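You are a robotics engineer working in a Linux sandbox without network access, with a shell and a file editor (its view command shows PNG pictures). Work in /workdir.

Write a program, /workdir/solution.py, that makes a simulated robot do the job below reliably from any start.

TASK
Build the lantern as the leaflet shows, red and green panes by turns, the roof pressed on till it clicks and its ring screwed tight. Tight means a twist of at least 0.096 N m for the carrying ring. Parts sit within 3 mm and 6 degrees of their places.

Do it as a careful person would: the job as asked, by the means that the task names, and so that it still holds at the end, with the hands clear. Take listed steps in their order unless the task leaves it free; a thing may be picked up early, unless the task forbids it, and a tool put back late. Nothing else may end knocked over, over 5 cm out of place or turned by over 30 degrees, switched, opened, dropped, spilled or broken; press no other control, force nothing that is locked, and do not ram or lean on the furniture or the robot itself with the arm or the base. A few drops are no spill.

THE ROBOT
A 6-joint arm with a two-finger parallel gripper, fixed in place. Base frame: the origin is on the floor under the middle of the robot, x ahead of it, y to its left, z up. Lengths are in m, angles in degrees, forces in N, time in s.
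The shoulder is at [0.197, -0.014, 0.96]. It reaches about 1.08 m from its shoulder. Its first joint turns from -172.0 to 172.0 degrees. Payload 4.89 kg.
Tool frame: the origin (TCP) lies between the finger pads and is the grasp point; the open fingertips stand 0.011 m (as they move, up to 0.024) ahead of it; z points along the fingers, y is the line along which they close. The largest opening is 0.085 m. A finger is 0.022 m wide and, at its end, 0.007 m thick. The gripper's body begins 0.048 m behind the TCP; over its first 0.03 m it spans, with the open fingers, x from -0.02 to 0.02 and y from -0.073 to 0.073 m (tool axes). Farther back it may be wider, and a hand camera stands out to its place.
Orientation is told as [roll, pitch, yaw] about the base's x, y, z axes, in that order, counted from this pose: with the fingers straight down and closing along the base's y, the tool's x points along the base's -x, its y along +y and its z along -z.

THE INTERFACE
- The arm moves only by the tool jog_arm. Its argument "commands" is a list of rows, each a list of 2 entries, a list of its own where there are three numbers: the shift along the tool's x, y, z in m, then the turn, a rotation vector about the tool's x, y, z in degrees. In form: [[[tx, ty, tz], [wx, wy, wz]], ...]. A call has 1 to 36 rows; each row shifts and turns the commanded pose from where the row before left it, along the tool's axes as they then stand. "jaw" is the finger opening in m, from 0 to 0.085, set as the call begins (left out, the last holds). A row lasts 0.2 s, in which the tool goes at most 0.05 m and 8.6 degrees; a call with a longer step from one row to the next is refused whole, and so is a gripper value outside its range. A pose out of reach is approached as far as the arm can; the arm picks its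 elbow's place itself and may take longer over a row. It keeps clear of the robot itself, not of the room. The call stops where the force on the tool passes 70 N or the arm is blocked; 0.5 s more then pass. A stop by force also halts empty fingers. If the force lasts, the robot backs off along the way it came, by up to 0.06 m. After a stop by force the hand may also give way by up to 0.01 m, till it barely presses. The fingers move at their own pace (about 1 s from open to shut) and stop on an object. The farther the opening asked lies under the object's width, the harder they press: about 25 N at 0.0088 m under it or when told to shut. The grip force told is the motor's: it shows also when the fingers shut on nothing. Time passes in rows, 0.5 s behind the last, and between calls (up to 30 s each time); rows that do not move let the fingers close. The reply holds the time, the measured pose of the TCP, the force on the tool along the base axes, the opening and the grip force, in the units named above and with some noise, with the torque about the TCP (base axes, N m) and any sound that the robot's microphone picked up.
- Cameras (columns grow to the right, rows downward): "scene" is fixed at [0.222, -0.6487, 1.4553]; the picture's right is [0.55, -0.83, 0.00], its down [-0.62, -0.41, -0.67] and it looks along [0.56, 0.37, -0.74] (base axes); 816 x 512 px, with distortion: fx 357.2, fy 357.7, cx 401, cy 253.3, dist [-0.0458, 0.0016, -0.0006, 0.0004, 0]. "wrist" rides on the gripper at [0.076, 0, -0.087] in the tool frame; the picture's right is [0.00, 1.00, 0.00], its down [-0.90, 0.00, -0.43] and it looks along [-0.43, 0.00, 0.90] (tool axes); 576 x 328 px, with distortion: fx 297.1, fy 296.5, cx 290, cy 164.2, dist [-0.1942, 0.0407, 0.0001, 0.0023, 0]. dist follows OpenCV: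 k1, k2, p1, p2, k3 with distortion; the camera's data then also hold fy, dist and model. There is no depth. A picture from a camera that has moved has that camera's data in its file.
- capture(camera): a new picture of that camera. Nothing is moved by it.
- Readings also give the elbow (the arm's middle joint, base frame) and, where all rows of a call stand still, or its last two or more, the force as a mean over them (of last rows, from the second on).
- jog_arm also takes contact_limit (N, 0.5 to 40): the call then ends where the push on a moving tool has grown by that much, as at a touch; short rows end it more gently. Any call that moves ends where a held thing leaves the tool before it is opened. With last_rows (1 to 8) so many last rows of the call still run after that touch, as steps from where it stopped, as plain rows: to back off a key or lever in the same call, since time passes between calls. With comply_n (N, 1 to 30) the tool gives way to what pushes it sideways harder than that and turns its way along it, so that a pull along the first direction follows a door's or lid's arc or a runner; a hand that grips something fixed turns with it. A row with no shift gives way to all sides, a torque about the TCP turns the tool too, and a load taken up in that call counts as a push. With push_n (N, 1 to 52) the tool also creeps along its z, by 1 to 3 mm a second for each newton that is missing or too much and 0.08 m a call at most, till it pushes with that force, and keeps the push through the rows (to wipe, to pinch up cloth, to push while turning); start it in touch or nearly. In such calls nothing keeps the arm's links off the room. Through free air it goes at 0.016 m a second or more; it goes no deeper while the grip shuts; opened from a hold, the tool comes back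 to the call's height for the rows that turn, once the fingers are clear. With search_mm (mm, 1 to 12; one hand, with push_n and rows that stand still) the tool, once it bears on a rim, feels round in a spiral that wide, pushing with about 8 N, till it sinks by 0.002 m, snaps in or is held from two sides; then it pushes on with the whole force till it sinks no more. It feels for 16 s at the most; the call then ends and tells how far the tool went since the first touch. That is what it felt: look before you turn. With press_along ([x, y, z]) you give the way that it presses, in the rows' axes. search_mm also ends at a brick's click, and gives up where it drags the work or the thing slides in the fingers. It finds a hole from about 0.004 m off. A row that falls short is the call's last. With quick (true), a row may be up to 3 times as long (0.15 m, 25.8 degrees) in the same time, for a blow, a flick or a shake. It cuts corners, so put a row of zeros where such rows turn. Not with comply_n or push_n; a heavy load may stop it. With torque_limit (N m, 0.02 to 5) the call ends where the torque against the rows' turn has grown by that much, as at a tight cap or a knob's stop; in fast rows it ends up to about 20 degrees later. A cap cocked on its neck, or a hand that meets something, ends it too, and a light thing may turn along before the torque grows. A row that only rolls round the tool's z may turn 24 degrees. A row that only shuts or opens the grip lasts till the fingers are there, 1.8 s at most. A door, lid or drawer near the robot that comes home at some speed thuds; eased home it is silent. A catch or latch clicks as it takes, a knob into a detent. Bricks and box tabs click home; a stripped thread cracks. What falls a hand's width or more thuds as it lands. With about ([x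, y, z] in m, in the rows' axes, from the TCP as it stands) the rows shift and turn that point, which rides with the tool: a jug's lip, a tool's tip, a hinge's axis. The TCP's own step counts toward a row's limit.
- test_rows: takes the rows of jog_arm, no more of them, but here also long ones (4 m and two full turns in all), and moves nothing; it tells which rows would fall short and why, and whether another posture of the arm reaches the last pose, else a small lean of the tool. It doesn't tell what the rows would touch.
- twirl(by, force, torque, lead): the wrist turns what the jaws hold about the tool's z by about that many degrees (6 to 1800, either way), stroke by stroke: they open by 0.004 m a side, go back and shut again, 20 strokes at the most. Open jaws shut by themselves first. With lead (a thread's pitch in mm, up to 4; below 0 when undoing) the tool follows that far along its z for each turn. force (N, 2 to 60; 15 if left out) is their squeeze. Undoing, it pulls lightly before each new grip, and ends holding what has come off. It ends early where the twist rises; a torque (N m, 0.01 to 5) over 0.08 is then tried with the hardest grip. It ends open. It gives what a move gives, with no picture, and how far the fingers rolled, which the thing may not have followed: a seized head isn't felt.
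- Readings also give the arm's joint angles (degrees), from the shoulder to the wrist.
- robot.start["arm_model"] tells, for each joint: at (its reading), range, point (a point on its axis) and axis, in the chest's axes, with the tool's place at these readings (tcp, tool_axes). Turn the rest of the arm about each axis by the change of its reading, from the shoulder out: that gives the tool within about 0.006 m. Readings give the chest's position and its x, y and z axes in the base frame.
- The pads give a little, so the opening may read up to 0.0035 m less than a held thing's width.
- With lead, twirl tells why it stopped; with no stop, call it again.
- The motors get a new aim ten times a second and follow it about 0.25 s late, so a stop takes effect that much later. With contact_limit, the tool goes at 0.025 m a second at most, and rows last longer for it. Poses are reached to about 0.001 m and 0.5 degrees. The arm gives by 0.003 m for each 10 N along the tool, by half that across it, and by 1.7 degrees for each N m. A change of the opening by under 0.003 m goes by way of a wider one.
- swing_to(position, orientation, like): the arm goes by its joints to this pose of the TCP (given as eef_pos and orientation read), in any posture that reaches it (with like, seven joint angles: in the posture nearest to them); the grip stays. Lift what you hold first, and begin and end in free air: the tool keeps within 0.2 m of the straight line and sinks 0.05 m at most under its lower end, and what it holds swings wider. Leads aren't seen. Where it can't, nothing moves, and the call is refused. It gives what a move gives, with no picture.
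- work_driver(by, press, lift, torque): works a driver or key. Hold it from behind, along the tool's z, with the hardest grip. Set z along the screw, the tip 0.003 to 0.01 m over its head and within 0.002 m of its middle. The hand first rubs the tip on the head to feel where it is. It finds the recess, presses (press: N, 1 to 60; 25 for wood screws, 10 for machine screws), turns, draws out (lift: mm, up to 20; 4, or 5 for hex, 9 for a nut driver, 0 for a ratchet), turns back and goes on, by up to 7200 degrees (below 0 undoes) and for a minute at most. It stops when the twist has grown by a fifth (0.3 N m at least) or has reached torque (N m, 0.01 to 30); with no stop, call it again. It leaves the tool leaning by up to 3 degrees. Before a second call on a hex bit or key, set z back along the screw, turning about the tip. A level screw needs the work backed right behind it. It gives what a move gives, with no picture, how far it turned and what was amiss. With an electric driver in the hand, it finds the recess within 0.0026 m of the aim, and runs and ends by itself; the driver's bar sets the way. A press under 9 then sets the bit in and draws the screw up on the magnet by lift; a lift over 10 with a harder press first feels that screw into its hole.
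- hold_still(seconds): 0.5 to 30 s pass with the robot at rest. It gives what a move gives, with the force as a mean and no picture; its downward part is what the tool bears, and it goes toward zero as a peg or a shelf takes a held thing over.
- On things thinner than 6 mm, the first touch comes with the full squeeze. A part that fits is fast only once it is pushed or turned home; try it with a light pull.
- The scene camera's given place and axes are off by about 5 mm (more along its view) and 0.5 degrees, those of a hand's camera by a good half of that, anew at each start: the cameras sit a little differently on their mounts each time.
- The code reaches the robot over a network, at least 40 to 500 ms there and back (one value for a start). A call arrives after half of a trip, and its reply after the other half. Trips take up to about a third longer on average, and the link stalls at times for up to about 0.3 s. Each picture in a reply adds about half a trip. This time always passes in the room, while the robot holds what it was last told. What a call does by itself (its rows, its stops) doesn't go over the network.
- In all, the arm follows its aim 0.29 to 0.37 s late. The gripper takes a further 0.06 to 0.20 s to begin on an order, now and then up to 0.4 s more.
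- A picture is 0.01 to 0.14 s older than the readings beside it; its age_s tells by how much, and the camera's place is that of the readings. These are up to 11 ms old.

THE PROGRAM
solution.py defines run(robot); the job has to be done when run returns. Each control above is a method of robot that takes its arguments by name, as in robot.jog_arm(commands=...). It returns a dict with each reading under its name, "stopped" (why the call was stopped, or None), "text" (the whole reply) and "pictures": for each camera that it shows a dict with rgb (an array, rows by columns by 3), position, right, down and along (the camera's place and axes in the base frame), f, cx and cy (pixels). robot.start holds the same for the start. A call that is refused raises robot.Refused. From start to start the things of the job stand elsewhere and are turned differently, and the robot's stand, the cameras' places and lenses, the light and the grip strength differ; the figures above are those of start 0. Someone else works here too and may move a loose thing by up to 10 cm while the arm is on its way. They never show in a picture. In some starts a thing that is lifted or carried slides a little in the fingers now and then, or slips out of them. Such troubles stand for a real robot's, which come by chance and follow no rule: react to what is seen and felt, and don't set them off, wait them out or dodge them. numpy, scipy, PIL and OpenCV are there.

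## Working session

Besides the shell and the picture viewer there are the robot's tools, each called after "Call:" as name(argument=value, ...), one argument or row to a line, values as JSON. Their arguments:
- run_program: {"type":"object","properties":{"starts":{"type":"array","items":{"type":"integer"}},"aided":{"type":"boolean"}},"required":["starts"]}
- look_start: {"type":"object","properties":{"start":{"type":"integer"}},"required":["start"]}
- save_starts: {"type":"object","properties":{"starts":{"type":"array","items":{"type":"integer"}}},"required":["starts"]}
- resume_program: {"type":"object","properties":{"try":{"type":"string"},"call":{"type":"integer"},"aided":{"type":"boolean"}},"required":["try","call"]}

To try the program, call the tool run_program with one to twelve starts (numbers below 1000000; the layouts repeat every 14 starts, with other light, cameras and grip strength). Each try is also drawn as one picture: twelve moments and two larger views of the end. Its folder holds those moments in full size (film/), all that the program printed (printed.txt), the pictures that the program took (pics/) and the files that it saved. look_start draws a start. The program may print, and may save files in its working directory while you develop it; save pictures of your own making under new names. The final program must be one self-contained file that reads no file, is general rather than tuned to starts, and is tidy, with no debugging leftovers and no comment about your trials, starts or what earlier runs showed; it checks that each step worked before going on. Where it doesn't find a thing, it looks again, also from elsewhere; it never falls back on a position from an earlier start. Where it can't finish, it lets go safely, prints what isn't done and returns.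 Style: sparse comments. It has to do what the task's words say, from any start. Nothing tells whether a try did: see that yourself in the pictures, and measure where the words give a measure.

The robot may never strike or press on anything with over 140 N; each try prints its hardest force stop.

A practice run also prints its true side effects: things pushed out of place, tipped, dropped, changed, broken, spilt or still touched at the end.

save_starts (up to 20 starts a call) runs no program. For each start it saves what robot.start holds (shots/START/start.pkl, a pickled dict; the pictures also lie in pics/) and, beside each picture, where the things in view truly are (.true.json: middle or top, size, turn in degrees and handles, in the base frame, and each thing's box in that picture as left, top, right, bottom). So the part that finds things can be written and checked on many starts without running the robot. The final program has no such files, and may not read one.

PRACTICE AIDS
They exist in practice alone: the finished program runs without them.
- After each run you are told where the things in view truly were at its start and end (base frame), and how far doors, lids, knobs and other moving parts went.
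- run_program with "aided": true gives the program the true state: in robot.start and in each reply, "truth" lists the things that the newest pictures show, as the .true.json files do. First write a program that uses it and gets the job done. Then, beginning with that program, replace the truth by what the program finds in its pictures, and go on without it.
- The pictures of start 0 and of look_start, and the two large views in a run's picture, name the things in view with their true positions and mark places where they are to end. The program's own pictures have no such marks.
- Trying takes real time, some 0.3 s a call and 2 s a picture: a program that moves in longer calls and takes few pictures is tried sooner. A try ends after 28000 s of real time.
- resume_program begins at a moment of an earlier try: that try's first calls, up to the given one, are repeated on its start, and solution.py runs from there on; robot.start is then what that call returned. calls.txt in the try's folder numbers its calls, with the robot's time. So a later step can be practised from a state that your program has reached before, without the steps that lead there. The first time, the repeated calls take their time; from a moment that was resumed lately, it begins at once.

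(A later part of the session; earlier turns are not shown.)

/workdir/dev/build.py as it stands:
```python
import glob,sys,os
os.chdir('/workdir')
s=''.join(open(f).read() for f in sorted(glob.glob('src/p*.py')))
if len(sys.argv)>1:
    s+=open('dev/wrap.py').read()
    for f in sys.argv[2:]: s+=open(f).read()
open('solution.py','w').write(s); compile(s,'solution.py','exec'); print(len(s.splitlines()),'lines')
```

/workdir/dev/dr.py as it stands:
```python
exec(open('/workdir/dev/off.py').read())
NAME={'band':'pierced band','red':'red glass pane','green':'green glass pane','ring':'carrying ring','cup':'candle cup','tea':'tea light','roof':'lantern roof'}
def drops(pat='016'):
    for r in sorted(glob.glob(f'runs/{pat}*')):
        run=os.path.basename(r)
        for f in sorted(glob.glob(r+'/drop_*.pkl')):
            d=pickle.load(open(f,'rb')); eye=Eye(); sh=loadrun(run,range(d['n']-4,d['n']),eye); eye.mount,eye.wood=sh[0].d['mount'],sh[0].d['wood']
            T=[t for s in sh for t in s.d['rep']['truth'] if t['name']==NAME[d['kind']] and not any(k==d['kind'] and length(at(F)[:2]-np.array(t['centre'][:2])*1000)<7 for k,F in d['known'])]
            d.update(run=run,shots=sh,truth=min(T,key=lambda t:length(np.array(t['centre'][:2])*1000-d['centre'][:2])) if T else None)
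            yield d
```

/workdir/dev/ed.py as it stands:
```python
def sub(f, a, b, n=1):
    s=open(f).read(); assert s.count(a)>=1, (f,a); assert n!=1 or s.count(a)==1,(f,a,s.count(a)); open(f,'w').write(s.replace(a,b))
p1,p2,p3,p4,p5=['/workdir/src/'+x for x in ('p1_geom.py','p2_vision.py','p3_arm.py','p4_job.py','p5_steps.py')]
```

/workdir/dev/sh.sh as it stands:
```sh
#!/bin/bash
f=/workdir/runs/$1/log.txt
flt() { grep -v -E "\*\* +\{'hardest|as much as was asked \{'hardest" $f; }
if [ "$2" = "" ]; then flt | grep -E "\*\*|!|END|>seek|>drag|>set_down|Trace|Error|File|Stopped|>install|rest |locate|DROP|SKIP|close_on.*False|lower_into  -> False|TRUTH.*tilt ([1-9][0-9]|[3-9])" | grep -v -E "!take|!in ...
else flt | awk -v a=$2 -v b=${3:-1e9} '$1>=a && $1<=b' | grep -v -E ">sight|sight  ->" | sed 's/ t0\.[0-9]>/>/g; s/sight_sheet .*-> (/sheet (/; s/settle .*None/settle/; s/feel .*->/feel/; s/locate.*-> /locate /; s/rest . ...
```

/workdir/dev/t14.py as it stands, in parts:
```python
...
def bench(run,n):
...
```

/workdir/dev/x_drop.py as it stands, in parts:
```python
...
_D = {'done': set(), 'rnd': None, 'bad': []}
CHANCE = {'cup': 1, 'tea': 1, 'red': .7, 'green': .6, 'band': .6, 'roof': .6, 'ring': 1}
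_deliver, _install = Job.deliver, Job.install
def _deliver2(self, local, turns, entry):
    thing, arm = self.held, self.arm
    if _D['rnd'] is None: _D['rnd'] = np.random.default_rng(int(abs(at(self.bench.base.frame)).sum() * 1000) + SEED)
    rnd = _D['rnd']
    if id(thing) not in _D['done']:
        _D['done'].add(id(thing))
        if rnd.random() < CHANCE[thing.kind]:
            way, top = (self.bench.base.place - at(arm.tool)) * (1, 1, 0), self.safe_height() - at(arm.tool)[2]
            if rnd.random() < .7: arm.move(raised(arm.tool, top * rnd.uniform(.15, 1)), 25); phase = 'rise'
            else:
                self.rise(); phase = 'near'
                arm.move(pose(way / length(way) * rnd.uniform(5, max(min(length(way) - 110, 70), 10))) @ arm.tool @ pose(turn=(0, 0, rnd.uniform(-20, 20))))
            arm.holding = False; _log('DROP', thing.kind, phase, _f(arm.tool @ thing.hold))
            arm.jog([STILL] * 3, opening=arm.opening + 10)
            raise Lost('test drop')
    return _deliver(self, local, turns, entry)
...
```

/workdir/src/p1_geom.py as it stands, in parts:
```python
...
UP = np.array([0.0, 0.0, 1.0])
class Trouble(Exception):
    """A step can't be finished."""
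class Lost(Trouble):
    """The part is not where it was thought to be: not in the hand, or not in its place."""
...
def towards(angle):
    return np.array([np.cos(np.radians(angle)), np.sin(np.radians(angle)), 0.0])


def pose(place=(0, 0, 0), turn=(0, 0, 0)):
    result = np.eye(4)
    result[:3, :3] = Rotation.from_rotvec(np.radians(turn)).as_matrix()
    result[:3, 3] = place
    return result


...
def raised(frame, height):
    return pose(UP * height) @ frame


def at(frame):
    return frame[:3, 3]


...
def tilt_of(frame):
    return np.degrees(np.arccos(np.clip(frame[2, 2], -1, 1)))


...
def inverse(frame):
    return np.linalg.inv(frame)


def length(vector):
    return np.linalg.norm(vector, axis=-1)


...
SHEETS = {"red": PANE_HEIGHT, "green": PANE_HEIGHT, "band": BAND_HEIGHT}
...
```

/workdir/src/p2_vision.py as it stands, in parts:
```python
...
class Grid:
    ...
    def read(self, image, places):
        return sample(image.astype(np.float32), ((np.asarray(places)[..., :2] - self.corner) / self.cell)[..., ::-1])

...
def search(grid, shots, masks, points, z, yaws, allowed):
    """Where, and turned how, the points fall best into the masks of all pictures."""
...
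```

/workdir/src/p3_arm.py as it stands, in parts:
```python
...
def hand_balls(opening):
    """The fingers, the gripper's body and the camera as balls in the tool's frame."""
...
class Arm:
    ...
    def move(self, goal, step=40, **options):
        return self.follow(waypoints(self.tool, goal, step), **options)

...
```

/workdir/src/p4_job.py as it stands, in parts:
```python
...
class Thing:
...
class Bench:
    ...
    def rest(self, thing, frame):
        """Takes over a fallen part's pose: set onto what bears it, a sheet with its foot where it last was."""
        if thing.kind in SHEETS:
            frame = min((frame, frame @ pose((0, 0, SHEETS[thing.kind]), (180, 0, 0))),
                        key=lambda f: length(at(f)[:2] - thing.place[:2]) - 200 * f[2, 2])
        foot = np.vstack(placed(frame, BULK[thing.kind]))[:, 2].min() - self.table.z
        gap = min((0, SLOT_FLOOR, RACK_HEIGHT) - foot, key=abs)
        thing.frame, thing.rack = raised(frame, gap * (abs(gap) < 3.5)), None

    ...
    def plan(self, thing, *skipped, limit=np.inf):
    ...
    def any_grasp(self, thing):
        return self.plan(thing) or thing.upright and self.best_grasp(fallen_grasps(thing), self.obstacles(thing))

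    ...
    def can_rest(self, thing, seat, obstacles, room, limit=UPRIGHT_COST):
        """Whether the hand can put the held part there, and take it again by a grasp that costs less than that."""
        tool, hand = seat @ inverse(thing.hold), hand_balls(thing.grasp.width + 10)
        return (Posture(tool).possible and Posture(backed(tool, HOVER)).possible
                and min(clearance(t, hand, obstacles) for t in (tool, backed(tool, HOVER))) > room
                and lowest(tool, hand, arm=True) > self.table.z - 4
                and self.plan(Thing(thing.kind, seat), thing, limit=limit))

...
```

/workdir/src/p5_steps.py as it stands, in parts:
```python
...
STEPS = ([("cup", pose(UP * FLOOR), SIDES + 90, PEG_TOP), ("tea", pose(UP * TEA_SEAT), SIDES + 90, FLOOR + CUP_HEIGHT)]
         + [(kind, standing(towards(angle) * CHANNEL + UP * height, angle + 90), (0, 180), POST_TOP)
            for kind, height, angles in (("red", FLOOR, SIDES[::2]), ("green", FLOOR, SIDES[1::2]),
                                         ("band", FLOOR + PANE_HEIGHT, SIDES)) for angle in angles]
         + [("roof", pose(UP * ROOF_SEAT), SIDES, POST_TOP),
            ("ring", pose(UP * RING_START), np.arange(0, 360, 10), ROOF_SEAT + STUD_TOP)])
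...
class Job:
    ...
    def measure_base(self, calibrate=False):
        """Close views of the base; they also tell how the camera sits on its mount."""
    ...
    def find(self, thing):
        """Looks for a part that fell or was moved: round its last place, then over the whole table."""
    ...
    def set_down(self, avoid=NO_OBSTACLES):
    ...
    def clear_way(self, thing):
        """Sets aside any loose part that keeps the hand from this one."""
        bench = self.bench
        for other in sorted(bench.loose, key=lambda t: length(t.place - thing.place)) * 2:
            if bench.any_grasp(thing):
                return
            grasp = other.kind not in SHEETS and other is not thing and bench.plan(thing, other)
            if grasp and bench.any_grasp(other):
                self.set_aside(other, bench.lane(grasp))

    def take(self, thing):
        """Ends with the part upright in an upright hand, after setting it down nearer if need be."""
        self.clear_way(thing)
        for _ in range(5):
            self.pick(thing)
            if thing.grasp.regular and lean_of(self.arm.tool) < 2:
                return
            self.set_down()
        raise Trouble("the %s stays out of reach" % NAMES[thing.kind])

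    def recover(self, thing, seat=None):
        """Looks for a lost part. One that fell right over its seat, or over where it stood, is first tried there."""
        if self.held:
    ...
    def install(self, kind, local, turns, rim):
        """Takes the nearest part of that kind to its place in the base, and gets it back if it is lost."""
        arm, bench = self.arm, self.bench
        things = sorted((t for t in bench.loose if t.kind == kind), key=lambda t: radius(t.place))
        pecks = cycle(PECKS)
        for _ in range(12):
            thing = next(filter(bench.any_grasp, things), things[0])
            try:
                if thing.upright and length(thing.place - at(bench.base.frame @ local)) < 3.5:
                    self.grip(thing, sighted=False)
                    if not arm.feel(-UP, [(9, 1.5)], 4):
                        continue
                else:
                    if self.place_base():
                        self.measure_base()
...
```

```bash
cd /workdir && ls runs/031_start1/loc* runs/031_start6/loc* runs/030_start120/loc* | tr '\n' ' '; echo; grep -h -E "rest (green|red|band)" runs/031*/log.txt | awk '{print}' | grep -E "7(4[6-9]|5[5-7])\.[0-9] y[-0-9.]+ t0.0> mid| t90.0> mid.* 7[6-9].\.[0-9]* *\]" | wc -l; grep -E "rest (green|red|band)" runs/031*/log.txt | grep -E "t0.0> mid| t90.0> mid.* 7[6-9].\.[0-9]* *\]" | sed -E 's/.*031_start([0-9]+).log.txt: *([0-9.]+) #[0-9]+ +rest ([a-z]+).*None [a-z]+@/\1 \2 \3 /' | head -40
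```

```text
runs/030_start120/loc_030.pkl runs/030_start120/loc_050.pkl runs/031_start1/loc_030.pkl runs/031_start1/loc_039.pkl runs/031_start1/loc_050.pkl runs/031_start1/loc_112.pkl runs/031_start1/loc_117.pkl runs/031_start1/loc_124.pkl runs/031_start1/loc_138.pkl runs/031_start1/loc_147.pkl runs/031_start6/loc_019.pkl runs/031_start6/loc_028.pkl runs/031_start6/loc_036.pkl runs/031_start6/loc_041.pkl runs/031_start6/loc_050.pkl runs/031_start6/loc_057.pkl runs/031_start6/loc_062.pkl runs/031_start6/loc_066.pkl runs/031_start6/loc_070.pkl runs/031_start6/loc_077.pkl runs/031_start6/loc_084.pkl runs/031_start6/loc_155.pkl runs/031_start6/loc_160.pkl runs/031_start6/loc_164.pkl runs/031_start6/loc_168.pkl runs/031_start6/loc_172.pkl runs/031_start6/loc_179.pkl runs/031_start6/loc_183.pkl runs/031_start6/loc_187.pkl runs/031_start6/loc_191.pkl runs/031_start6/loc_198.pkl runs/031_start6/loc_205.pkl runs/031_start6/loc_212.pkl runs/031_start6/loc_219.pkl runs/031_start6/loc_226.pkl 
50
0 847.9 band <441.3 -439.7 761.0 y-211.1 t90.0> mid[ 448.53 -427.74  760.98]
0 968.3 band <403.8 -474.4 747.7 y-225.2 t0.0> mid[ 403.79 -474.41  761.73]
1 287.5 red <949.8 10.4 747.9 y-224.7 t0.0> mid[949.75  10.42 778.88]
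1 391.6 red <895.7 -47.8 747.9 y-225.4 t0.0> mid[895.69 -47.78 778.88]
1 546.0 green <943.7 -39.2 782.4 y-225.0 t90.0> mid[921.76 -17.3  782.38]
1 1264.7 green <864.6 -130.1 774.4 y-225.4 t90.0> mid[ 842.83 -108.05  774.38]
1 1341.2 green <679.7 -255.0 739.9 y-21.7 t0.0> mid[ 679.68 -255.01  770.88]
1 1420.9 band <526.5 -425.6 755.9 y-60.2 t0.0> mid[ 526.54 -425.59  769.88]
10 615.3 green <733.2 -144.2 755.6 y-45.5 t0.0> mid[ 733.19 -144.25  786.56]
10 1046.4 band <387.7 -486.8 755.6 y-65.2 t0.0> mid[ 387.68 -486.82  769.56]
10 1275.7 band <255.2 -655.5 739.6 y-153.3 t0.0> mid[ 255.18 -655.47  753.56]
11 282.3 red <828.9 19.4 747.6 y-225.1 t0.0> mid[828.91  19.43 778.63]
11 979.1 band <444.9 -360.9 755.6 y-44.9 t0.0> mid[ 444.92 -360.94  769.63]
11 1275.4 band <387.3 -416.5 747.6 y-225.3 t0.0> mid[ 387.33 -416.5   761.63]
2 403.1 red <951.7 -60.7 747.2 y-225.6 t0.0> mid[951.73 -60.72 778.23]
2 506.9 red <892.9 -115.4 747.2 y-225.8 t0.0> mid[ 892.89 -115.35  778.23]
2 582.9 green <845.2 -180.4 747.2 y-224.8 t0.0> mid[ 845.18 -180.4   778.23]
3 328.5 red <920.4 -105.1 755.7 y-35.6 t0.0> mid[ 920.35 -105.08  786.66]
3 1539.5 green <965.5 -50.6 755.7 y-45.9 t0.0> mid[965.46 -50.58 786.66]
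3 3610.7 band <630.3 -406.8 755.7 y-206.8 t0.0> mid[ 630.27 -406.8   769.66]
3 3825.6 band <752.3 -419.5 739.7 y58.8 t0.0> mid[ 752.34 -419.51  753.66]
4 246.8 red <789.4 -82.9 747.8 y-226.2 t0.0> mid[789.43 -82.89 778.81]
4 439.2 red <861.8 20.2 782.3 y-45.2 t90.0> mid[883.65  -1.82 782.31]
4 495.4 red <860.4 21.1 782.3 y-45.4 t90.0> mid[882.17  -0.92 782.31]
4 658.8 red <860.4 21.1 786.3 y-45.1 t90.0> mid[882.33  -0.87 786.29]
4 800.5 red <861.9 23.0 782.3 y-44.8 t90.0> mid[883.92   1.12 782.31]
4 969.4 red <862.6 23.3 782.3 y-48.7 t90.0> mid[883.06   0.01 782.31]
4 1135.7 red <862.0 23.0 782.3 y-45.3 t90.0> mid[883.8    0.99 782.31]
4 1300.2 red <860.2 20.9 786.5 y-44.6 t90.0> mid[882.22  -0.89 786.5 ]
4 1463.5 red <860.3 21.3 786.4 y-45.5 t90.0> mid[882.08  -0.83 786.45]
4 1603.7 red <860.6 21.2 782.3 y-45.3 t90.0> mid[882.42  -0.89 782.31]
4 1762.6 red <862.2 22.8 782.3 y-45.0 t90.0> mid[884.19   0.86 782.31]
4 1932.0 red <858.9 14.0 774.3 y-44.8 t90.0> mid[880.9   -7.82 774.31]
4 2441.4 red <858.8 14.9 782.0 y-44.8 t90.0> mid[880.79  -6.99 782.05]
4 2620.2 green <764.4 -114.3 755.8 y-44.9 t0.0> mid[ 764.37 -114.26  786.81]
4 2933.1 band <495.0 -382.6 755.8 y-45.2 t0.0> mid[ 495.   -382.62  769.81]
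4 3014.7 band <439.4 -439.5 747.8 y-45.2 t0.0> mid[ 439.41 -439.54  761.81]
5 879.0 red <810.4 -167.0 766.3 y-192.6 t90.0> mid[ 780.16 -160.28  766.34]
5 1229.7 green <966.0 19.0 747.8 y-225.2 t0.0> mid[965.96  18.99 778.84]
5 1643.3 band <533.5 -420.1 755.8 y-238.5 t0.0> mid[ 533.52 -420.12  769.84]
```

```bash
cd /workdir && timeout 570 python3 dev/t12.py red green band 031_start1: 031_start2: 031_start6:0 031_start6:5 031_start6:6 031_start6:7 031_start6:8 031_start10: 031_start11: 031_start5: > /tmp/o.txt; cat > dev/flt.py <<'E'
import re,sys
n=0
for l in sys.stdin:
    n+=1; m=re.search(r'tilt (\d+) (\d+) \[(.*)\]',l)
    if not m: print(l.strip()); continue
    a,b=int(m[1]),int(m[2]); b=min(b,180-b); e=[abs(float(v)) for v in m[3].split()]
    if abs(a-b)>6 or max(e)>2.6: print(l.strip())
print(n,'cases')
E
python3 dev/flt.py < /tmp/o.txt
```

```text
031s10:95/4 band => 0.56 tilt 90 98 [-0.2  0.6 -0.7] 6s
031s2:63/4 green => 0.57 tilt 0 0 [ 0.2 -0.5 -3.2] 4s
031s2:84/4 band => 0.67 tilt 90 90 [ 4.1  1.9 -1.3] 6s
031s5:87/4 green => 0.41 tilt 0 6 [ 2.   3.  -0.8] 6s
58 cases
```

```bash
cd /workdir && grep -h END runs/031*/log.txt | cut -c1-50 | tr '\n' ';'; python3 - <<'E'
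exec(open('dev/ed.py').read())
sub(p4,"gap * (abs(gap) < 3.5)","gap * (abs(gap) < 4)")
sub(p5,'''                        self.set_down()
                        self.measure_base()
''','''                        self.set_down()
                        if kind in SHEETS and not thing.rack:
                            self.find(thing)
                        self.measure_base()
''')
s=open('dev/x_drop.py').read()
a=s.index("            way, top ="); b=s.index("            arm.holding = False")
s=s[:a]+'''            nb = [o for o in self.bench.loose if o is not thing and o.rack and length((o.place - at(arm.tool))[:2]) < 48]
            if not nb: return _deliver(self, local, turns, entry)
            o = nb[rnd.integers(len(nb))]; way = (o.place - at(arm.tool)) * (1, 1, 0); phase = 'lean'
            arm.move(raised(arm.tool, 50), 25)
            arm.move(pose(way / length(way) * rnd.uniform(10, 30)) @ arm.tool @ pose(turn=(0, 0, rnd.uniform(-8, 8))))
            arm.move(arm.tool @ pose(turn=(rnd.uniform(-3, 3), 0, 0)))
            arm.move(raised(arm.tool, rnd.uniform(0, 40)), 25)
'''+s[b:]
s=s.replace("CHANCE = {'cup': 1, 'tea': 1, 'red': .7, 'green': .6, 'band': .6, 'roof': .6, 'ring': 1}","CHANCE = {'cup': 0, 'tea': 0, 'red': 1, 'green': 1}\nSTEPS = STEPS[:7]")
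open('dev/x_lean.py','w').write(s)
E
python3 dev/build.py dev dev/x_lean.py
```

```text
1331.0 #666 END real 816 s, cpu 47 mount [0.48 1.3;2000.1 #969 END real 1281 s, cpu 43 mount [-1.46  ;1550.4 #788 END real 991 s, cpu 65 mount [-0.53 -0;1721.2 #780 END real 1034 s, cpu 51 mount [-1.28  ;1600.6 #763 END real 1798 s, cpu 430 mount [ 0.23 ;4134.9 #1460 END real 5291 s, cpu 2376 mount [1.76;3403.0 #1032 END real 4938 s, cpu 2346 mount [ 2.6;2201.0 #999 END real 1271 s, cpu 85 mount [ 2.36 -;2881.6 #1365 END real 2799 s, cpu 631 mount [ 0.88;1804.6 #860 END real 1099 s, cpu 82 mount [2.22 1.;1552.9 #700 END real 978 s, cpu 78 mount [-0.83 -1;3016.0 #1004 END real 4590 s, cpu 1995 mount [-3.4;1847 lines
```

Call:
run_program(
  starts=[0,2,3,4,6,8,9,11],
  aided=true,
)

```text
start 0: the program ran to its end; ended at 1084 s after 482 calls; force stops 0; side effects: none; picture: runs/032_start0/film.png
truly, at the start (base frame, m): lantern base middle [0.681, -0.349, 0.795], turned -113.0 degrees; red glass pane middle [0.841, -0.035, 0.779], turned -45.0 degrees; red glass pane middle [0.813, -0.064, 0.779], turned -45.0 degrees; green glass pane middle [0.785, -0.092, 0.779], turned -45.0 degrees; red glass pane middle [0.757, -0.12, 0.779], turned -45.0 degrees; green glass pane middle [0.728, -0.148, 0.779], turned -45.0 degrees; green glass pane middle [0.7, -0.177, 0.779], turned -45.0 degrees; pierced band middle [0.46, -0.417, 0.762], turned -45.0 degrees; pierced band middle [0.431, -0.445, 0.762], turned -45.0 degrees; pierced band middle [0.403, -0.474, 0.762], turned -45.0 degrees; pierced band middle [0.375, -0.502, 0.762], turned -45.0 degrees; pierced band middle [0.346, -0.53, 0.762], turned -45.0 degrees; pierced band middle [0.318, -0.559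, 0.762], turned -45.0 degrees; candle cup middle [0.898, -0.125, 0.765], turned -2.0 degrees; tea light middle [0.859, -0.205, 0.748], turned -41.0 degrees; lantern roof middle [0.6, -0.54, 0.777], turned 127.0 degrees
truly, at the end (base frame, m): lantern base middle [0.681, -0.349, 0.795], turned -113.0 degrees; red glass pane middle [0.659, -0.398, 0.789], turned -23.0 degrees; red glass pane middle [0.648, -0.307, 0.789], turned 37.0 degrees; red glass pane middle [0.734, -0.342, 0.789], turned -83.0 degrees; green glass pane middle [0.627, -0.355, 0.789], turned -83.0 degrees; green glass pane middle [0.702, -0.299, 0.789], turned -23.0 degrees; pierced band middle [0.46, -0.417, 0.762], turned -45.0 degrees; pierced band middle [0.431, -0.445, 0.762], turned -45.0 degrees; pierced band middle [0.403, -0.474, 0.762], turned -45.0 degrees; pierced band middle [0.375, -0.502, 0.762], turned -45.0 degrees; pierced band middle [0.346, -0.53, 0.762], turned -45.0 degrees; pierced band middle [0.318, -0.559, 0.762], turned -45.0 degrees; candle cup middle [0.681, -0.349, 0.783], turned -17.0 degrees; tea light middle [0.681, -0.349, 0.809], turned -83.0 degrees; lantern roof middle [0.6, -0.54, 0.777], turned 127.0 degrees; carrying ring middle [0.496, -0.729, 0.765], turned 40.0 degrees

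start 2: the program ran to its end; ended at 930 s after 441 calls; force stops 0; side effects: none; picture: runs/032_start2/film.png
truly, at the start (base frame, m): lantern base middle [0.99, -0.31, 0.795], turned 56.0 degrees; red glass pane middle [0.983, -0.035, 0.779], turned -45.0 degrees; red glass pane middle [0.955, -0.064, 0.779], turned -45.0 degrees; green glass pane middle [0.926, -0.092, 0.779], turned -45.0 degrees; red glass pane middle [0.898, -0.12, 0.779], turned -45.0 degrees; green glass pane middle [0.87, -0.149, 0.779], turned -45.0 degrees; green glass pane middle [0.841, -0.177, 0.779], turned -45.0 degrees; pierced band middle [0.601, -0.417, 0.762], turned -45.0 degrees; pierced band middle [0.573, -0.445, 0.762], turned -45.0 degrees; pierced band middle [0.544, -0.474, 0.762], turned -45.0 degrees; pierced band middle [0.516, -0.502, 0.762], turned -45.0 degrees; pierced band middle [0.488, -0.53, 0.762], turned -45.0 degrees; pierced band middle [0.46, -0.559, 0.762], turned -45.0 degrees; candle cup middle [0.83, -0.519, 0.765], turned 117.0 degrees; tea light middle [0.833, -0.386, 0.748], turned -167.0 degrees; lantern roof middle [0.66, -0.639, 0.777], turned 98.0 degrees
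truly, at the end (base frame, m): lantern base middle [0.801, -0.327, 0.795], turned 22.0 degrees; red glass pane middle [0.795, -0.38, 0.789], turned 172.0 degrees; red glass pane middle [0.759, -0.294, 0.789], turned 53.0 degrees; green glass pane middle [0.926, -0.092, 0.779], turned -45.0 degrees; red glass pane middle [0.851, -0.306, 0.789], turned -68.0 degrees; green glass pane middle [0.752, -0.347, 0.789], turned -68.0 degrees; green glass pane middle [0.809, -0.274, 0.789], turned -8.0 degrees; pierced band middle [0.601, -0.417, 0.762], turned -45.0 degrees; pierced band middle [0.573, -0.445, 0.762], turned -45.0 degrees; pierced band middle [0.544, -0.474, 0.762], turned -45.0 degrees; pierced band middle [0.516, -0.502, 0.762], turned -45.0 degrees; pierced band middle [0.488, -0.53, 0.762], turned -45.0 degrees; pierced band middle [0.46, -0.559, 0.762], turned -45.0 degrees; candle cup middle [0.801, -0.327, 0.783], turned 144.0 degrees; tea light middle [0.801, -0.327, 0.809], turned 168.0 degrees; lantern roof middle [0.66, -0.639, 0.777], turned 98.0 degrees

start 3: the program ran to its end; ended at 1096 s after 533 calls; force stops 0; side effects: none; picture: runs/032_start3/film.png
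truly, at the start (base frame, m): lantern base middle [0.867, -0.318, 0.795], turned 122.0 degrees; red glass pane middle [1.018, 0.0, 0.779], turned -45.0 degrees; red glass pane middle [0.99, -0.028, 0.779], turned -45.0 degrees; green glass pane middle [0.962, -0.057, 0.779], turned -45.0 degrees; red glass pane middle [0.933, -0.085, 0.779], turned -45.0 degrees; green glass pane middle [0.905, -0.113, 0.779], turned -45.0 degrees; green glass pane middle [0.877, -0.141, 0.779], turned -45.0 degrees; pierced band middle [0.636, -0.382, 0.762], turned -45.0 degrees; pierced band middle [0.608, -0.41, 0.762], turned -45.0 degrees; pierced band middle [0.58, -0.438, 0.762], turned -45.0 degrees; pierced band middle [0.552, -0.467, 0.762], turned -45.0 degrees; pierced band middle [0.523, -0.495, 0.762], turned -45.0 degrees; pierced band middle [0.495, -0.523, 0.762], turned -45.0 degrees; candle cup middle [1.119, -0.122, 0.765], turned 23.0 degrees; tea light middle [0.976, -0.178, 0.748], turned 123.0 degrees; lantern roof middle [0.729, -0.568, 0.777], turned -129.0 degrees
truly, at the end (base frame, m): lantern base middle [0.823, -0.298, 0.795], turned 58.0 degrees; red glass pane middle [0.729, -0.424, 0.771], turned -152.0 degrees; red glass pane middle [0.798, -0.251, 0.789], turned -153.0 degrees; green glass pane middle [0.962, -0.057, 0.779], turned -45.0 degrees; red glass pane middle [0.877, -0.3, 0.789], turned -92.0 degrees; green glass pane middle [0.769, -0.297, 0.789], turned -92.0 degrees; green glass pane middle [0.852, -0.253, 0.789], turned -32.0 degrees; pierced band middle [0.636, -0.382, 0.762], turned -45.0 degrees; pierced band middle [0.608, -0.41, 0.762], turned -45.0 degrees; pierced band middle [0.58, -0.438, 0.762], turned -45.0 degrees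; pierced band middle [0.552, -0.467, 0.762], turned -45.0 degrees; pierced band middle [0.523, -0.495, 0.762], turned -45.0 degrees; pierced band middle [0.495, -0.523, 0.762], turned -45.0 degrees; candle cup middle [0.822, -0.298, 0.783], turned 80.0 degrees; tea light middle [0.822, -0.298, 0.809], turned 82.0 degrees; lantern roof middle [0.729, -0.568, 0.777], turned -129.0 degrees

start 4: the program ran to its end; ended at 587 s after 271 calls; force stops 0; side effects: none; picture: runs/032_start4/film.png
truly, at the start (base frame, m): lantern base middle [0.834, -0.338, 0.795], turned 50.0 degrees; red glass pane middle [0.877, 0.0, 0.779], turned -45.0 degrees; red glass pane middle [0.849, -0.028, 0.779], turned -45.0 degrees; green glass pane middle [0.82, -0.057, 0.779], turned -45.0 degrees; red glass pane middle [0.792, -0.085, 0.779], turned -45.0 degrees; green glass pane middle [0.764, -0.113, 0.779], turned -45.0 degrees; green glass pane middle [0.735, -0.141, 0.779], turned -45.0 degrees; pierced band middle [0.495, -0.382, 0.762], turned -45.0 degrees; pierced band middle [0.467, -0.41, 0.762], turned -45.0 degrees; pierced band middle [0.438, -0.438, 0.762], turned -45.0 degrees; pierced band middle [0.41, -0.467, 0.762], turned -45.0 degrees; pierced band middle [0.382, -0.495, 0.762], turned -45.0 degrees; pierced band middle [0.354, -0.523, 0.762], turned -45.0 degrees; candle cup middle [0.909, -0.077, 0.765], turned 53.0 degrees; tea light middle [0.508, -0.242, 0.748], turned -136.0 degrees; lantern roof middle [0.582, -0.639, 0.777], turned -68.0 degrees
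truly, at the end (base frame, m): lantern base middle [0.808, -0.345, 0.795], turned 42.0 degrees; red glass pane middle [0.819, -0.398, 0.789], turned 11.0 degrees; red glass pane middle [0.757, -0.328, 0.789], turned 71.0 degrees; green glass pane middle [0.822, -0.054, 0.779], turned -45.0 degrees; red glass pane middle [0.848, -0.309, 0.789], turned 131.0 degrees; green glass pane middle [0.768, -0.38, 0.789], turned -49.0 degrees; green glass pane middle [0.797, -0.293, 0.789], turned 11.0 degrees; pierced band middle [0.495, -0.382, 0.762], turned -45.0 degrees; pierced band middle [0.467, -0.41, 0.762], turned -45.0 degrees; pierced band middle [0.438, -0.438, 0.762], turned -45.0 degrees; pierced band middle [0.41, -0.467, 0.762], turned -45.0 degrees; pierced band middle [0.382, -0.495, 0.762], turned -45.0 degrees; pierced band middle [0.354, -0.523, 0.762], turned -45.0 degrees; candle cup middle [0.808, -0.345, 0.783], turned 19.0 degrees; tea light middle [0.808, -0.345, 0.809], turned -156.0 degrees; lantern roof middle [0.582, -0.639, 0.777], turned -68.0 degrees

start 6: the program ran to its end; ended at 952 s after 449 calls; force stops 0; side effects: none; picture: runs/032_start6/film.png
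truly, at the start (base frame, m): lantern base middle [0.763, -0.296, 0.795], turned -38.0 degrees; red glass pane middle [0.948, 0.0, 0.779], turned -45.0 degrees; red glass pane middle [0.919, -0.028, 0.779], turned -45.0 degrees; green glass pane middle [0.891, -0.057, 0.779], turned -45.0 degrees; red glass pane middle [0.863, -0.085, 0.779], turned -45.0 degrees; green glass pane middle [0.834, -0.113, 0.779], turned -45.0 degrees; green glass pane middle [0.806, -0.141, 0.779], turned -45.0 degrees; pierced band middle [0.566, -0.382, 0.762], turned -45.0 degrees; pierced band middle [0.537, -0.41, 0.762], turned -45.0 degrees; pierced band middle [0.509, -0.438, 0.762], turned -45.0 degrees; pierced band middle [0.481, -0.467, 0.762], turned -45.0 degrees; pierced band middle [0.453, -0.495, 0.762], turned -45.0 degrees; pierced band middle [0.424, -0.523, 0.762], turned -45.0 degrees; candle cup middle [0.981, -0.288, 0.765], turned -101.0 degrees; tea light middle [0.967, -0.182, 0.748], turned 154.0 degrees; lantern roof middle [0.618, -0.559, 0.777], turned 113.0 degrees
truly, at the end (base frame, m): lantern base middle [0.763, -0.296, 0.795], turned -38.0 degrees; red glass pane middle [0.755, -0.349, 0.789], turned -8.0 degrees; red glass pane middle [0.72, -0.263, 0.789], turned 52.0 degrees; green glass pane middle [0.889, -0.059, 0.779], turned -45.0 degrees; red glass pane middle [0.812, -0.276, 0.789], turned -68.0 degrees; green glass pane middle [0.712, -0.315, 0.789], turned -68.0 degrees; green glass pane middle [0.771, -0.243, 0.789], turned -8.0 degrees; pierced band middle [0.566, -0.382, 0.762], turned -45.0 degrees; pierced band middle [0.537, -0.41, 0.762], turned -45.0 degrees; pierced band middle [0.509, -0.438, 0.762], turned -45.0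 degrees; pierced band middle [0.481, -0.467, 0.762], turned -45.0 degrees; pierced band middle [0.453, -0.495, 0.762], turned -45.0 degrees; pierced band middle [0.424, -0.523, 0.762], turned -45.0 degrees; candle cup middle [0.763, -0.296, 0.783], turned -91.0 degrees; tea light middle [0.763, -0.296, 0.809], turned 158.0 degrees; lantern roof middle [0.618, -0.559, 0.777], turned 113.0 degrees

start 8: the program ran to its end; ended at 592 s after 278 calls; force stops 0; side effects: none; picture: runs/032_start8/film.png
truly, at the start (base frame, m): lantern base middle [0.758, -0.332, 0.795], turned -63.0 degrees; red glass pane middle [0.912, -0.035, 0.779], turned -45.0 degrees; red glass pane middle [0.884, -0.064, 0.779], turned -45.0 degrees; green glass pane middle [0.856, -0.092, 0.779], turned -45.0 degrees; red glass pane middle [0.827, -0.12, 0.779], turned -45.0 degrees; green glass pane middle [0.799, -0.148, 0.779], turned -45.0 degrees; green glass pane middle [0.771, -0.177, 0.779], turned -45.0 degrees; pierced band middle [0.53, -0.417, 0.762], turned -45.0 degrees; pierced band middle [0.502, -0.445, 0.762], turned -45.0 degrees; pierced band middle [0.474, -0.474, 0.762], turned -45.0 degrees; pierced band middle [0.445, -0.502, 0.762], turned -45.0 degrees; pierced band middle [0.417, -0.53, 0.762], turned -45.0 degrees; pierced band middle [0.389, -0.559, 0.762], turned -45.0 degrees; candle cup middle [0.914, -0.24, 0.765], turned 131.0 degrees; tea light middle [0.682, -0.23, 0.748], turned 138.0 degrees; lantern roof middle [0.65, -0.507, 0.777], turned -71.0 degrees
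truly, at the end (base frame, m): lantern base middle [0.758, -0.332, 0.795], turned -63.0 degrees; red glass pane middle [0.728, -0.376, 0.789], turned -34.0 degrees; red glass pane middle [0.734, -0.284, 0.789], turned -153.0 degrees; green glass pane middle [0.856, -0.092, 0.779], turned -45.0 degrees; red glass pane middle [0.811, -0.336, 0.789], turned -94.0 degrees; green glass pane middle [0.705, -0.329, 0.789], turned -94.0 degrees; green glass pane middle [0.787, -0.287, 0.789], turned 147.0 degrees; pierced band middle [0.53, -0.417, 0.762], turned -45.0 degrees; pierced band middle [0.502, -0.445, 0.762], turned -45.0 degrees; pierced band middle [0.474, -0.474, 0.762], turned -45.0 degrees; pierced band middle [0.445, -0.502, 0.762], turned -45.0 degrees; pierced band middle [0.417, -0.53, 0.762], turned -45.0 degrees; pierced band middle [0.389, -0.559, 0.762], turned -45.0 degrees; candle cup middle [0.758, -0.332, 0.783], turned 114.0 degrees; tea light middle [0.757, -0.332, 0.809], turned 124.0 degrees; lantern roof middle [0.65, -0.507, 0.777], turned -71.0 degrees

start 9: the program ran to its end; ended at 965 s after 454 calls; force stops 0; side effects: none; picture: runs/032_start9/film.png
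truly, at the start (base frame, m): lantern base middle [0.748, -0.218, 0.795], turned 151.0 degrees; red glass pane middle [1.018, 0.071, 0.779], turned -45.0 degrees; red glass pane middle [0.99, 0.042, 0.779], turned -45.0 degrees; green glass pane middle [0.962, 0.014, 0.779], turned -45.0 degrees; red glass pane middle [0.933, -0.014, 0.779], turned -45.0 degrees; green glass pane middle [0.905, -0.042, 0.779], turned -45.0 degrees; green glass pane middle [0.877, -0.071, 0.779], turned -45.0 degrees; pierced band middle [0.636, -0.311, 0.762], turned -45.0 degrees; pierced band middle [0.608, -0.339, 0.762], turned -45.0 degrees; pierced band middle [0.58, -0.368, 0.762], turned -45.0 degrees; pierced band middle [0.552, -0.396, 0.762], turned -45.0 degrees; pierced band middle [0.523, -0.424, 0.762], turned -45.0 degrees; pierced band middle [0.495, -0.453, 0.762], turned -45.0 degrees; candle cup middle [0.896, -0.425, 0.765], turned -104.0 degrees; tea light middle [0.911, -0.247, 0.748], turned 19.0 degrees; lantern roof middle [0.711, -0.488, 0.777], turned -150.0 degrees
truly, at the end (base frame, m): lantern base middle [0.748, -0.218, 0.795], turned 151.0 degrees; red glass pane middle [0.748, -0.272, 0.789], turned 1.0 degrees; red glass pane middle [0.701, -0.193, 0.789], turned -119.0 degrees; red glass pane middle [0.794, -0.191, 0.789], turned 121.0 degrees; green glass pane middle [0.702, -0.246, 0.789], turned -59.0 degrees; green glass pane middle [0.746, -0.165, 0.789], turned -179.0 degrees; pierced band middle [0.636, -0.311, 0.762], turned -45.0 degrees; pierced band middle [0.608, -0.339, 0.762], turned -45.0 degrees; pierced band middle [0.58, -0.368, 0.762], turned -45.0 degrees; pierced band middle [0.552, -0.396, 0.762], turned -45.0 degrees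; pierced band middle [0.523, -0.424, 0.762], turned -45.0 degrees; pierced band middle [0.495, -0.453, 0.762], turned -45.0 degrees; candle cup middle [0.747, -0.218, 0.783], turned -76.0 degrees; tea light middle [0.748, -0.218, 0.809], turned 7.0 degrees; lantern roof middle [0.711, -0.488, 0.777], turned -150.0 degrees; carrying ring middle [0.574, -0.536, 0.765], turned -71.0 degrees

start 11: the program ran to its end; ended at 748 s after 348 calls; force stops 0; side effects: none; picture: runs/032_start11/film.png
truly, at the start (base frame, m): lantern base middle [0.807, -0.208, 0.795], turned 92.0 degrees; red glass pane middle [0.912, 0.106, 0.779], turned -45.0 degrees; red glass pane middle [0.884, 0.078, 0.779], turned -45.0 degrees; green glass pane middle [0.856, 0.049, 0.779], turned -45.0 degrees; red glass pane middle [0.827, 0.021, 0.779], turned -45.0 degrees; green glass pane middle [0.799, -0.007, 0.779], turned -45.0 degrees; green glass pane middle [0.771, -0.035, 0.779], turned -45.0 degrees; pierced band middle [0.53, -0.276, 0.762], turned -45.0 degrees; pierced band middle [0.502, -0.304, 0.762], turned -45.0 degrees; pierced band middle [0.474, -0.332, 0.762], turned -45.0 degrees; pierced band middle [0.445, -0.361, 0.762], turned -45.0 degrees; pierced band middle [0.417, -0.389, 0.762], turned -45.0 degrees; pierced band middle [0.389, -0.417, 0.762], turned -45.0 degrees; candle cup middle [0.659, -0.392, 0.765], turned -144.0 degrees; tea light middle [1.037, 0.06, 0.748], turned 75.0 degrees; lantern roof middle [0.634, -0.598, 0.777], turned 60.0 degrees
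truly, at the end (base frame, m): lantern base middle [0.807, -0.208, 0.795], turned 92.0 degrees; red glass pane middle [0.808, -0.262, 0.789], turned 2.0 degrees; red glass pane middle [0.759, -0.183, 0.789], turned 62.0 degrees; green glass pane middle [0.856, 0.049, 0.779], turned -45.0 degrees; red glass pane middle [0.852, -0.18, 0.789], turned 122.0 degrees; green glass pane middle [0.761, -0.237, 0.789], turned -58.0 degrees; green glass pane middle [0.805, -0.154, 0.789], turned 2.0 degrees; pierced band middle [0.53, -0.276, 0.762], turned -45.0 degrees; pierced band middle [0.502, -0.304, 0.762], turned -45.0 degrees; pierced band middle [0.474, -0.332, 0.762], turned -45.0 degrees; pierced band middle [0.445, -0.361, 0.762], turned -45.0 degrees; candle cup middle [0.806, -0.209, 0.783], turned -109.0 degrees; tea light middle [0.806, -0.208, 0.809], turned -57.0 degrees; lantern roof middle [0.634, -0.598, 0.777], turned 60.0 degrees; carrying ring middle [0.463, -0.48, 0.765], turned 169.0 degrees; leaflet middle [0.966, -0.384, 0.873], turned -132.0 degrees
```

```bash
cd /workdir && python3 dev/dsum.py 032 all | cut -c1-170; grep -h END runs/032*/log.txt | cut -c1-40 | tr '\n' ';'
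```

```text
0 154.2 red lean848 T:gre779/7 T:red788/12 L.57 set DONE 
0 269.4 red lean841 T:red788/0 L.44 DONE 
0 388.8 green lean819 T:gre788/0 L.44 set T:gre741/90 unseen L.57 set slip T:gre741/90 L.62 set T:gre741/90 L.80 set slip T:gre741/90 L.58 set slip T:gre741/90 L.70 DONE 
11 238.3 red lean838 T:red788/0 L.59 set T:red741/90 unseen L.82 set DONE 
11 448.7 red lean826 T:red788/0 L.79 set DONE 
11 620.9 green lean843 T:gre788/0 L.47 DONE 
2 271.8 red lean854 T:red788/0 L.78 set T:red741/90 unseen L.65 set T:red741/90 L.85 set DONE 
2 510.4 red lean831 T:red788/0 L.73 set DONE 
2 617.6 slip L.76 set T:red809/0 T:red783/37 T:gre779/7 L.60 set DONE 
2 803.9 green lean841 T:gre788/0 L.60 set DONE 
3 276.9 red lean853 T:red788/0 L.71 set DONE 
3 412.4 red lean828 T:red788/0 L.68 set DONE 
3 570.6 red lean838 T:red784/33 T:gre779/7 L.64 set T:red741/90 unseen L.67 set T:red741/90 L.69 set L.67 set T:red741/90 L.71 set L.73 set FAIL the red pane stays out of
3 967.6 green lean822 T:gre788/0 L.58 set DONE 
4 158.9 red lean829 T:gre779/7 T:red785/26 L.57 set DONE 
4 296.4 red lean851 T:red788/0 L.79 set DONE 
4 457.3 green lean844 T:gre788/0 L.52 set DONE 
6 171.8 red lean844 T:red758/90 T:gre779/6 L.85 set slip T:red741/90 L.82 set T:red741/90 L.85 set T:red741/90 miss L.88 set T:red741/90 L.86 set DONE 
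6 540.1 red lean850 T:red758/90 T:gre779/6 L.85 set T:red741/90 L.89 set DONE 
6 755.4 green lean831 T:gre758/90 L.69 set T:gre741/90 L.71 set DONE 
8 132.3 red lean824 T:red788/0 L.61 set DONE 
8 250.7 red lean844 T:red758/90 L.68 set T:red741/90 L.77 set DONE 
8 451.5 green lean824 T:gre754/110 L.59 set T:gre901/180 DONE 
9 143.7 red lean853 T:red758/90 L.77 set T:red741/90 L.82 set DONE 
9 370.6 red lean830 T:red758/90 T:gre779/6 L.82 set T:red741/90 L.88 set DONE 
9 596.0 red lean829 T:red788/0 L.72 set DONE 
9 709.0 green lean831 T:gre743/92 L.68 set T:gre741/90 L.78 set T:gre741/90 L.71 set DONE 
[(('green', 'DONE'), 8), (('red', 'DONE'), 17), (('red', 'FAIL'), 1), (('slip', 'DONE'), 1)]
1083.9 #482 END real 570 s, cpu 95 mount; 748.2 #348 END real 407 s, cpu 39 mount; 930.0 #441 END real 483 s, cpu 58 mount;1095.6 #533 END real 572 s, cpu 82 mount; 586.6 #271 END real 326 s, cpu 46 mount; 952.2 #449 END real 518 s, cpu 80 mount; 592.2 #278 END real 339 s, cpu 36 mount; 965.1 #454 END real 510 s, cpu 61 mount;
```

```bash
cd /workdir && N=200 dev/sh.sh 032_start3 590 960 | grep -E 'close_on|resting_place|rest |TRUTH|FAIL|!|\*\*' | cut -c1-160; echo; N=200 dev/sh.sh 032_start0 460 900 | grep -E 'close_on|resting_place|left the' | cut -c1-160
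```

```text
 592.4 #328 rest red@<924.4 -90.8 756.7 y-45.3 t32.6> mid[ 912.74 -102.76 782.79]
 630.7 #337 close_on (<916.4 -99.3 796.5 y-135.0 t5.0>,71.00,53.00,False) -> True 
 632.2 #338 resting_place red@<924.4 -90.8 756.7 y-45.3 t32.6>,[] -> <742.0 -423.1 739.6 y58.2> 
 654.5 #346 TRUTH red glass pane [ 711. -404. 741.] yaw 58.0 tilt 90
 654.5 #347 !sight Lost it isn't where it stood
 654.5 #347 !grip Lost it isn't where it stood
 677.1 #355 rest red@<737.3 -420.5 741.1 y-121.7 t90.0> mid[ 710.87 -404.27 741.15]
 699.9 #362 close_on (<710.9 -404.3 759.6 y-31.7>,71.00,53.00,False) -> True 
 701.4 #363 resting_place red@<737.3 -420.5 741.1 y-121.7 t90.0>,[] -> <768.4 -439.5 741.1 y-121.8 t90.0> 
 720.7 #370 TRUTH red glass pane [ 741. -424. 741.] yaw 58.0 tilt 90
 735.2 #377 rest red@<767.6 -440.2 741.1 y-122.1 t90.0> mid[ 741.34 -423.69 741.15]
 756.6 #385 close_on (<723.6 -412.5 759.6 y-32.1>,71.00,53.00,False) -> True 
 758.1 #386 resting_place red@<767.6 -440.2 741.1 y-122.1 t90.0>,[] -> <768.4 -439.5 741.1 y-121.8 t90.0> 
 791.1 #400 rest red@<768.9 -440.0 741.1 y-122.2 t90.0> mid[ 742.64 -423.45 741.15]
 810.3 #406 close_on (<742.6 -423.4 759.6 y-32.2>,71.00,53.00,False) -> True 
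 811.9 #407 resting_place red@<768.9 -440.0 741.1 y-122.2 t90.0>,[] -> <768.4 -439.5 741.1 y-121.8 t90.0> 
 829.1 #413 TRUTH red glass pane [ 740. -422. 741.] yaw 58.0 tilt 90
 843.6 #420 rest red@<767.1 -438.2 741.1 y-122.4 t90.0> mid[ 740.96 -421.59 741.15]
 859.4 #426 close_on (<731.9 -436.0 757.6 y57.6>,80.00,62.00,False) -> True 
 861.0 #427 resting_place red@<767.1 -438.2 741.1 y-122.4 t90.0>,[] -> <768.4 -439.5 741.1 y-121.8 t90.0> 
 899.7 #443 rest red@<767.5 -439.8 741.1 y-121.7 t90.0> mid[ 741.16 -423.56 741.15]
 926.8 #452 close_on (<720.9 -411.1 762.3 y-211.7 t35.0>,71.00,53.00,False) -> True 
 928.4 #453 resting_place red@<767.5 -439.8 741.1 y-121.7 t90.0>,[] -> <730.0 -423.1 739.6 y27.7> 
 946.4 #460 !install Trouble the red pane stays out of reach
 946.4 #460 FAIL red the red pane stays out of reach
 950.5 #461 TRUTH red glass pane [ 729. -424. 771.] yaw -152.0 tilt 0

 508.8 #246 close_on (<780.6 -220.2 759.7 y-16.4>,71.00,53.00,False) -> True 
 510.3 #247 resting_place green@<810.3 -228.9 741.2 y-106.4 t90.0>,[] -> <843.5 -240.0 741.2 y-107.0 t90.0> 
 514.2 #248 ** stopped in row 15: the held thing left the tool {} <814.5 -230.7 817.3 y-17.0> w9.9
 556.7 #264 close_on (<799.1 -236.6 759.7 y-29.7>,71.00,53.00,False) -> True 
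 558.3 #265 resting_place green@<844.3 -262.3 741.2 y-119.7 t90.0>,[] -> <846.1 -290.4 741.2 y-139.2 t90.0> 
 607.0 #285 close_on (<811.2 -250.8 762.4 y-228.8 t35.0>,71.00,53.00,False) -> True 
 608.5 #286 resting_place green@<847.3 -292.0 741.2 y-138.8 t90.0>,[] -> <825.9 -267.0 739.7 y-199.2> 
 610.6 #287 ** stopped in row 8: the held thing left the tool {} <811.4 -251.3 924.1 y-228.7 t35.0> w0.2
 657.4 #305 close_on (<813.0 -250.0 762.4 y-226.1 t35.0>,71.00,53.00,False) -> True 
 659.1 #306 resting_place green@<851.0 -289.5 741.2 y-136.1 t90.0>,[] -> <825.9 -267.0 739.7 y-199.2> 
 661.4 #307 ** stopped in row 9: the held thing left the tool {} <813.5 -251.2 932.6 y-226.1 t35.0> w0.0
 704.2 #322 close_on (<813.0 -238.7 759.7 y-244.6>,71.00,53.00,False) -> True 
 705.7 #323 resting_place green@<835.3 -285.7 741.2 y-154.6 t90.0>,[] -> <820.1 -236.5 741.2 y10.8 t90.0> 
 758.4 #345 close_on (<825.5 -270.9 763.1 y-259.1 t35.0>,71.00,53.00,False) -> True 
 759.9 #346 resting_place green@<819.5 -237.3 743.6 y-207.3 t88.3>,[] -> <813.9 -267.0 739.7 y-19.5> 
 826.3 #368 close_on (<809.1 -279.9 759.7 y-110.7>,71.00,53.00,False) -> True 
 827.8 #369 resting_place green@<811.9 -272.5 741.2 y-20.7 t90.0>,[] -> <820.1 -236.5 741.2 y10.8 t90.0> 
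 877.7 #388 close_on (<830.3 -287.0 759.7 y-79.3>,71.00,53.00,False) -> True 
 879.2 #389 resting_place green@<820.7 -235.9 741.2 y10.7 t90.0>,[] -> <818.8 -200.8 741.2 y13.2 t90.0> 
```

```bash
cd /workdir && python3 - <<'E'
exec(open('dev/ed.py').read())
sub(p4,'''        tool, hand = seat @ inverse(thing.hold), hand_balls(thing.grasp.width + 10)
        return (Posture''','''        tool, hand = seat @ inverse(thing.hold), hand_balls(thing.grasp.width + 10)
        strays = [0 * UP] if tilt_of(seat) < 1 else [4 * towards(angle) for angle in (0, 120, 240)]
        return (Posture''')
sub(p4,"and self.plan(Thing(thing.kind, seat), thing, limit=limit))","and all(self.plan(Thing(thing.kind, pose(stray) @ seat), thing, limit=limit) for stray in strays))")
sub(p5,'raise Trouble("the %s stays out of reach"','raise Lost("the %s stays out of reach"')
sub(p5,'''        for other in sorted(bench.loose, key=lambda t: length(t.place - thing.place)) * 2:
            if bench.any_grasp(thing):
                return
            grasp = other.kind not in SHEETS and other is not thing and bench.plan(thing, other)
''','''        others = [other for other in bench.loose if other.kind not in SHEETS and other is not thing]
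        for other in sorted(others, key=lambda t: length(t.place - thing.place)) * 2:
            if bench.any_grasp(thing):
                return
            grasp = bench.plan(thing, other)
''')
sub(p5,"        for _ in range(12):\n            thing = next","        for _ in range(16):\n            thing = next")
E
grep -E "locate|>find" runs/030_start122/log.txt | sed -E 's/locate .*-> /locate /' | cut -c1-120; ls runs/030_start122/loc*; grep -h -E "locate ring" runs/03[01]*/log.txt | sed -E 's/.*-> \(([0-9.]+).*/\1/' | tr '\n' ' '
```

```text
 613.3 #352   >find ring@<421.6 -659.1 739.2 y87.5 t0.0>
 632.7 #360    locate (0.29,<434.4 -640.5 750.1 y-4.7 t78.6>) 
 659.2 #369    locate (0.00,None) 
 682.7 #385    locate (0.00,None) 
 705.5 #393    locate (0.07,<435.1 -634.6 745.1 y-80.0 t0.0>) 
 728.5 #409    locate (0.00,None) 
 754.6 #417    locate (0.35,<434.7 -640.3 750.1 y-8.8 t78.7>) 
runs/030_start122/loc_058.pkl
runs/030_start122/loc_062.pkl
runs/030_start122/loc_070.pkl
runs/030_start122/loc_074.pkl
runs/030_start122/loc_082.pkl
runs/030_start122/loc_086.pkl
0.41 0.29 0.00 0.00 0.07 0.00 0.35 0.71 0.74 0.73 0.71 0.66 0.73 
```

```bash
cd /workdir && python3 dev/t18.py 030_start122:58 030_start122:62 030_start122:74 030_start122:86 030_start116:59
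```

```text
030_start122:58 0.27090368179361146 [ 434.4  -640.47  750.16] [ 422.87 -657.8 ]
030_start122:62 0.0 False [ 422.87 -657.8 ]
030_start122:74 0.0713088582088421 [ 435.39 -634.2   744.25] [ 422.87 -657.8 ]
030_start122:86 0.34825735271745434 [ 434.67 -640.32  750.09] [ 422.87 -657.8 ]
030_start116:59 0.41607989722029104 [ 442.43 -695.45  751.08] [ 432.06 -672.34]
```

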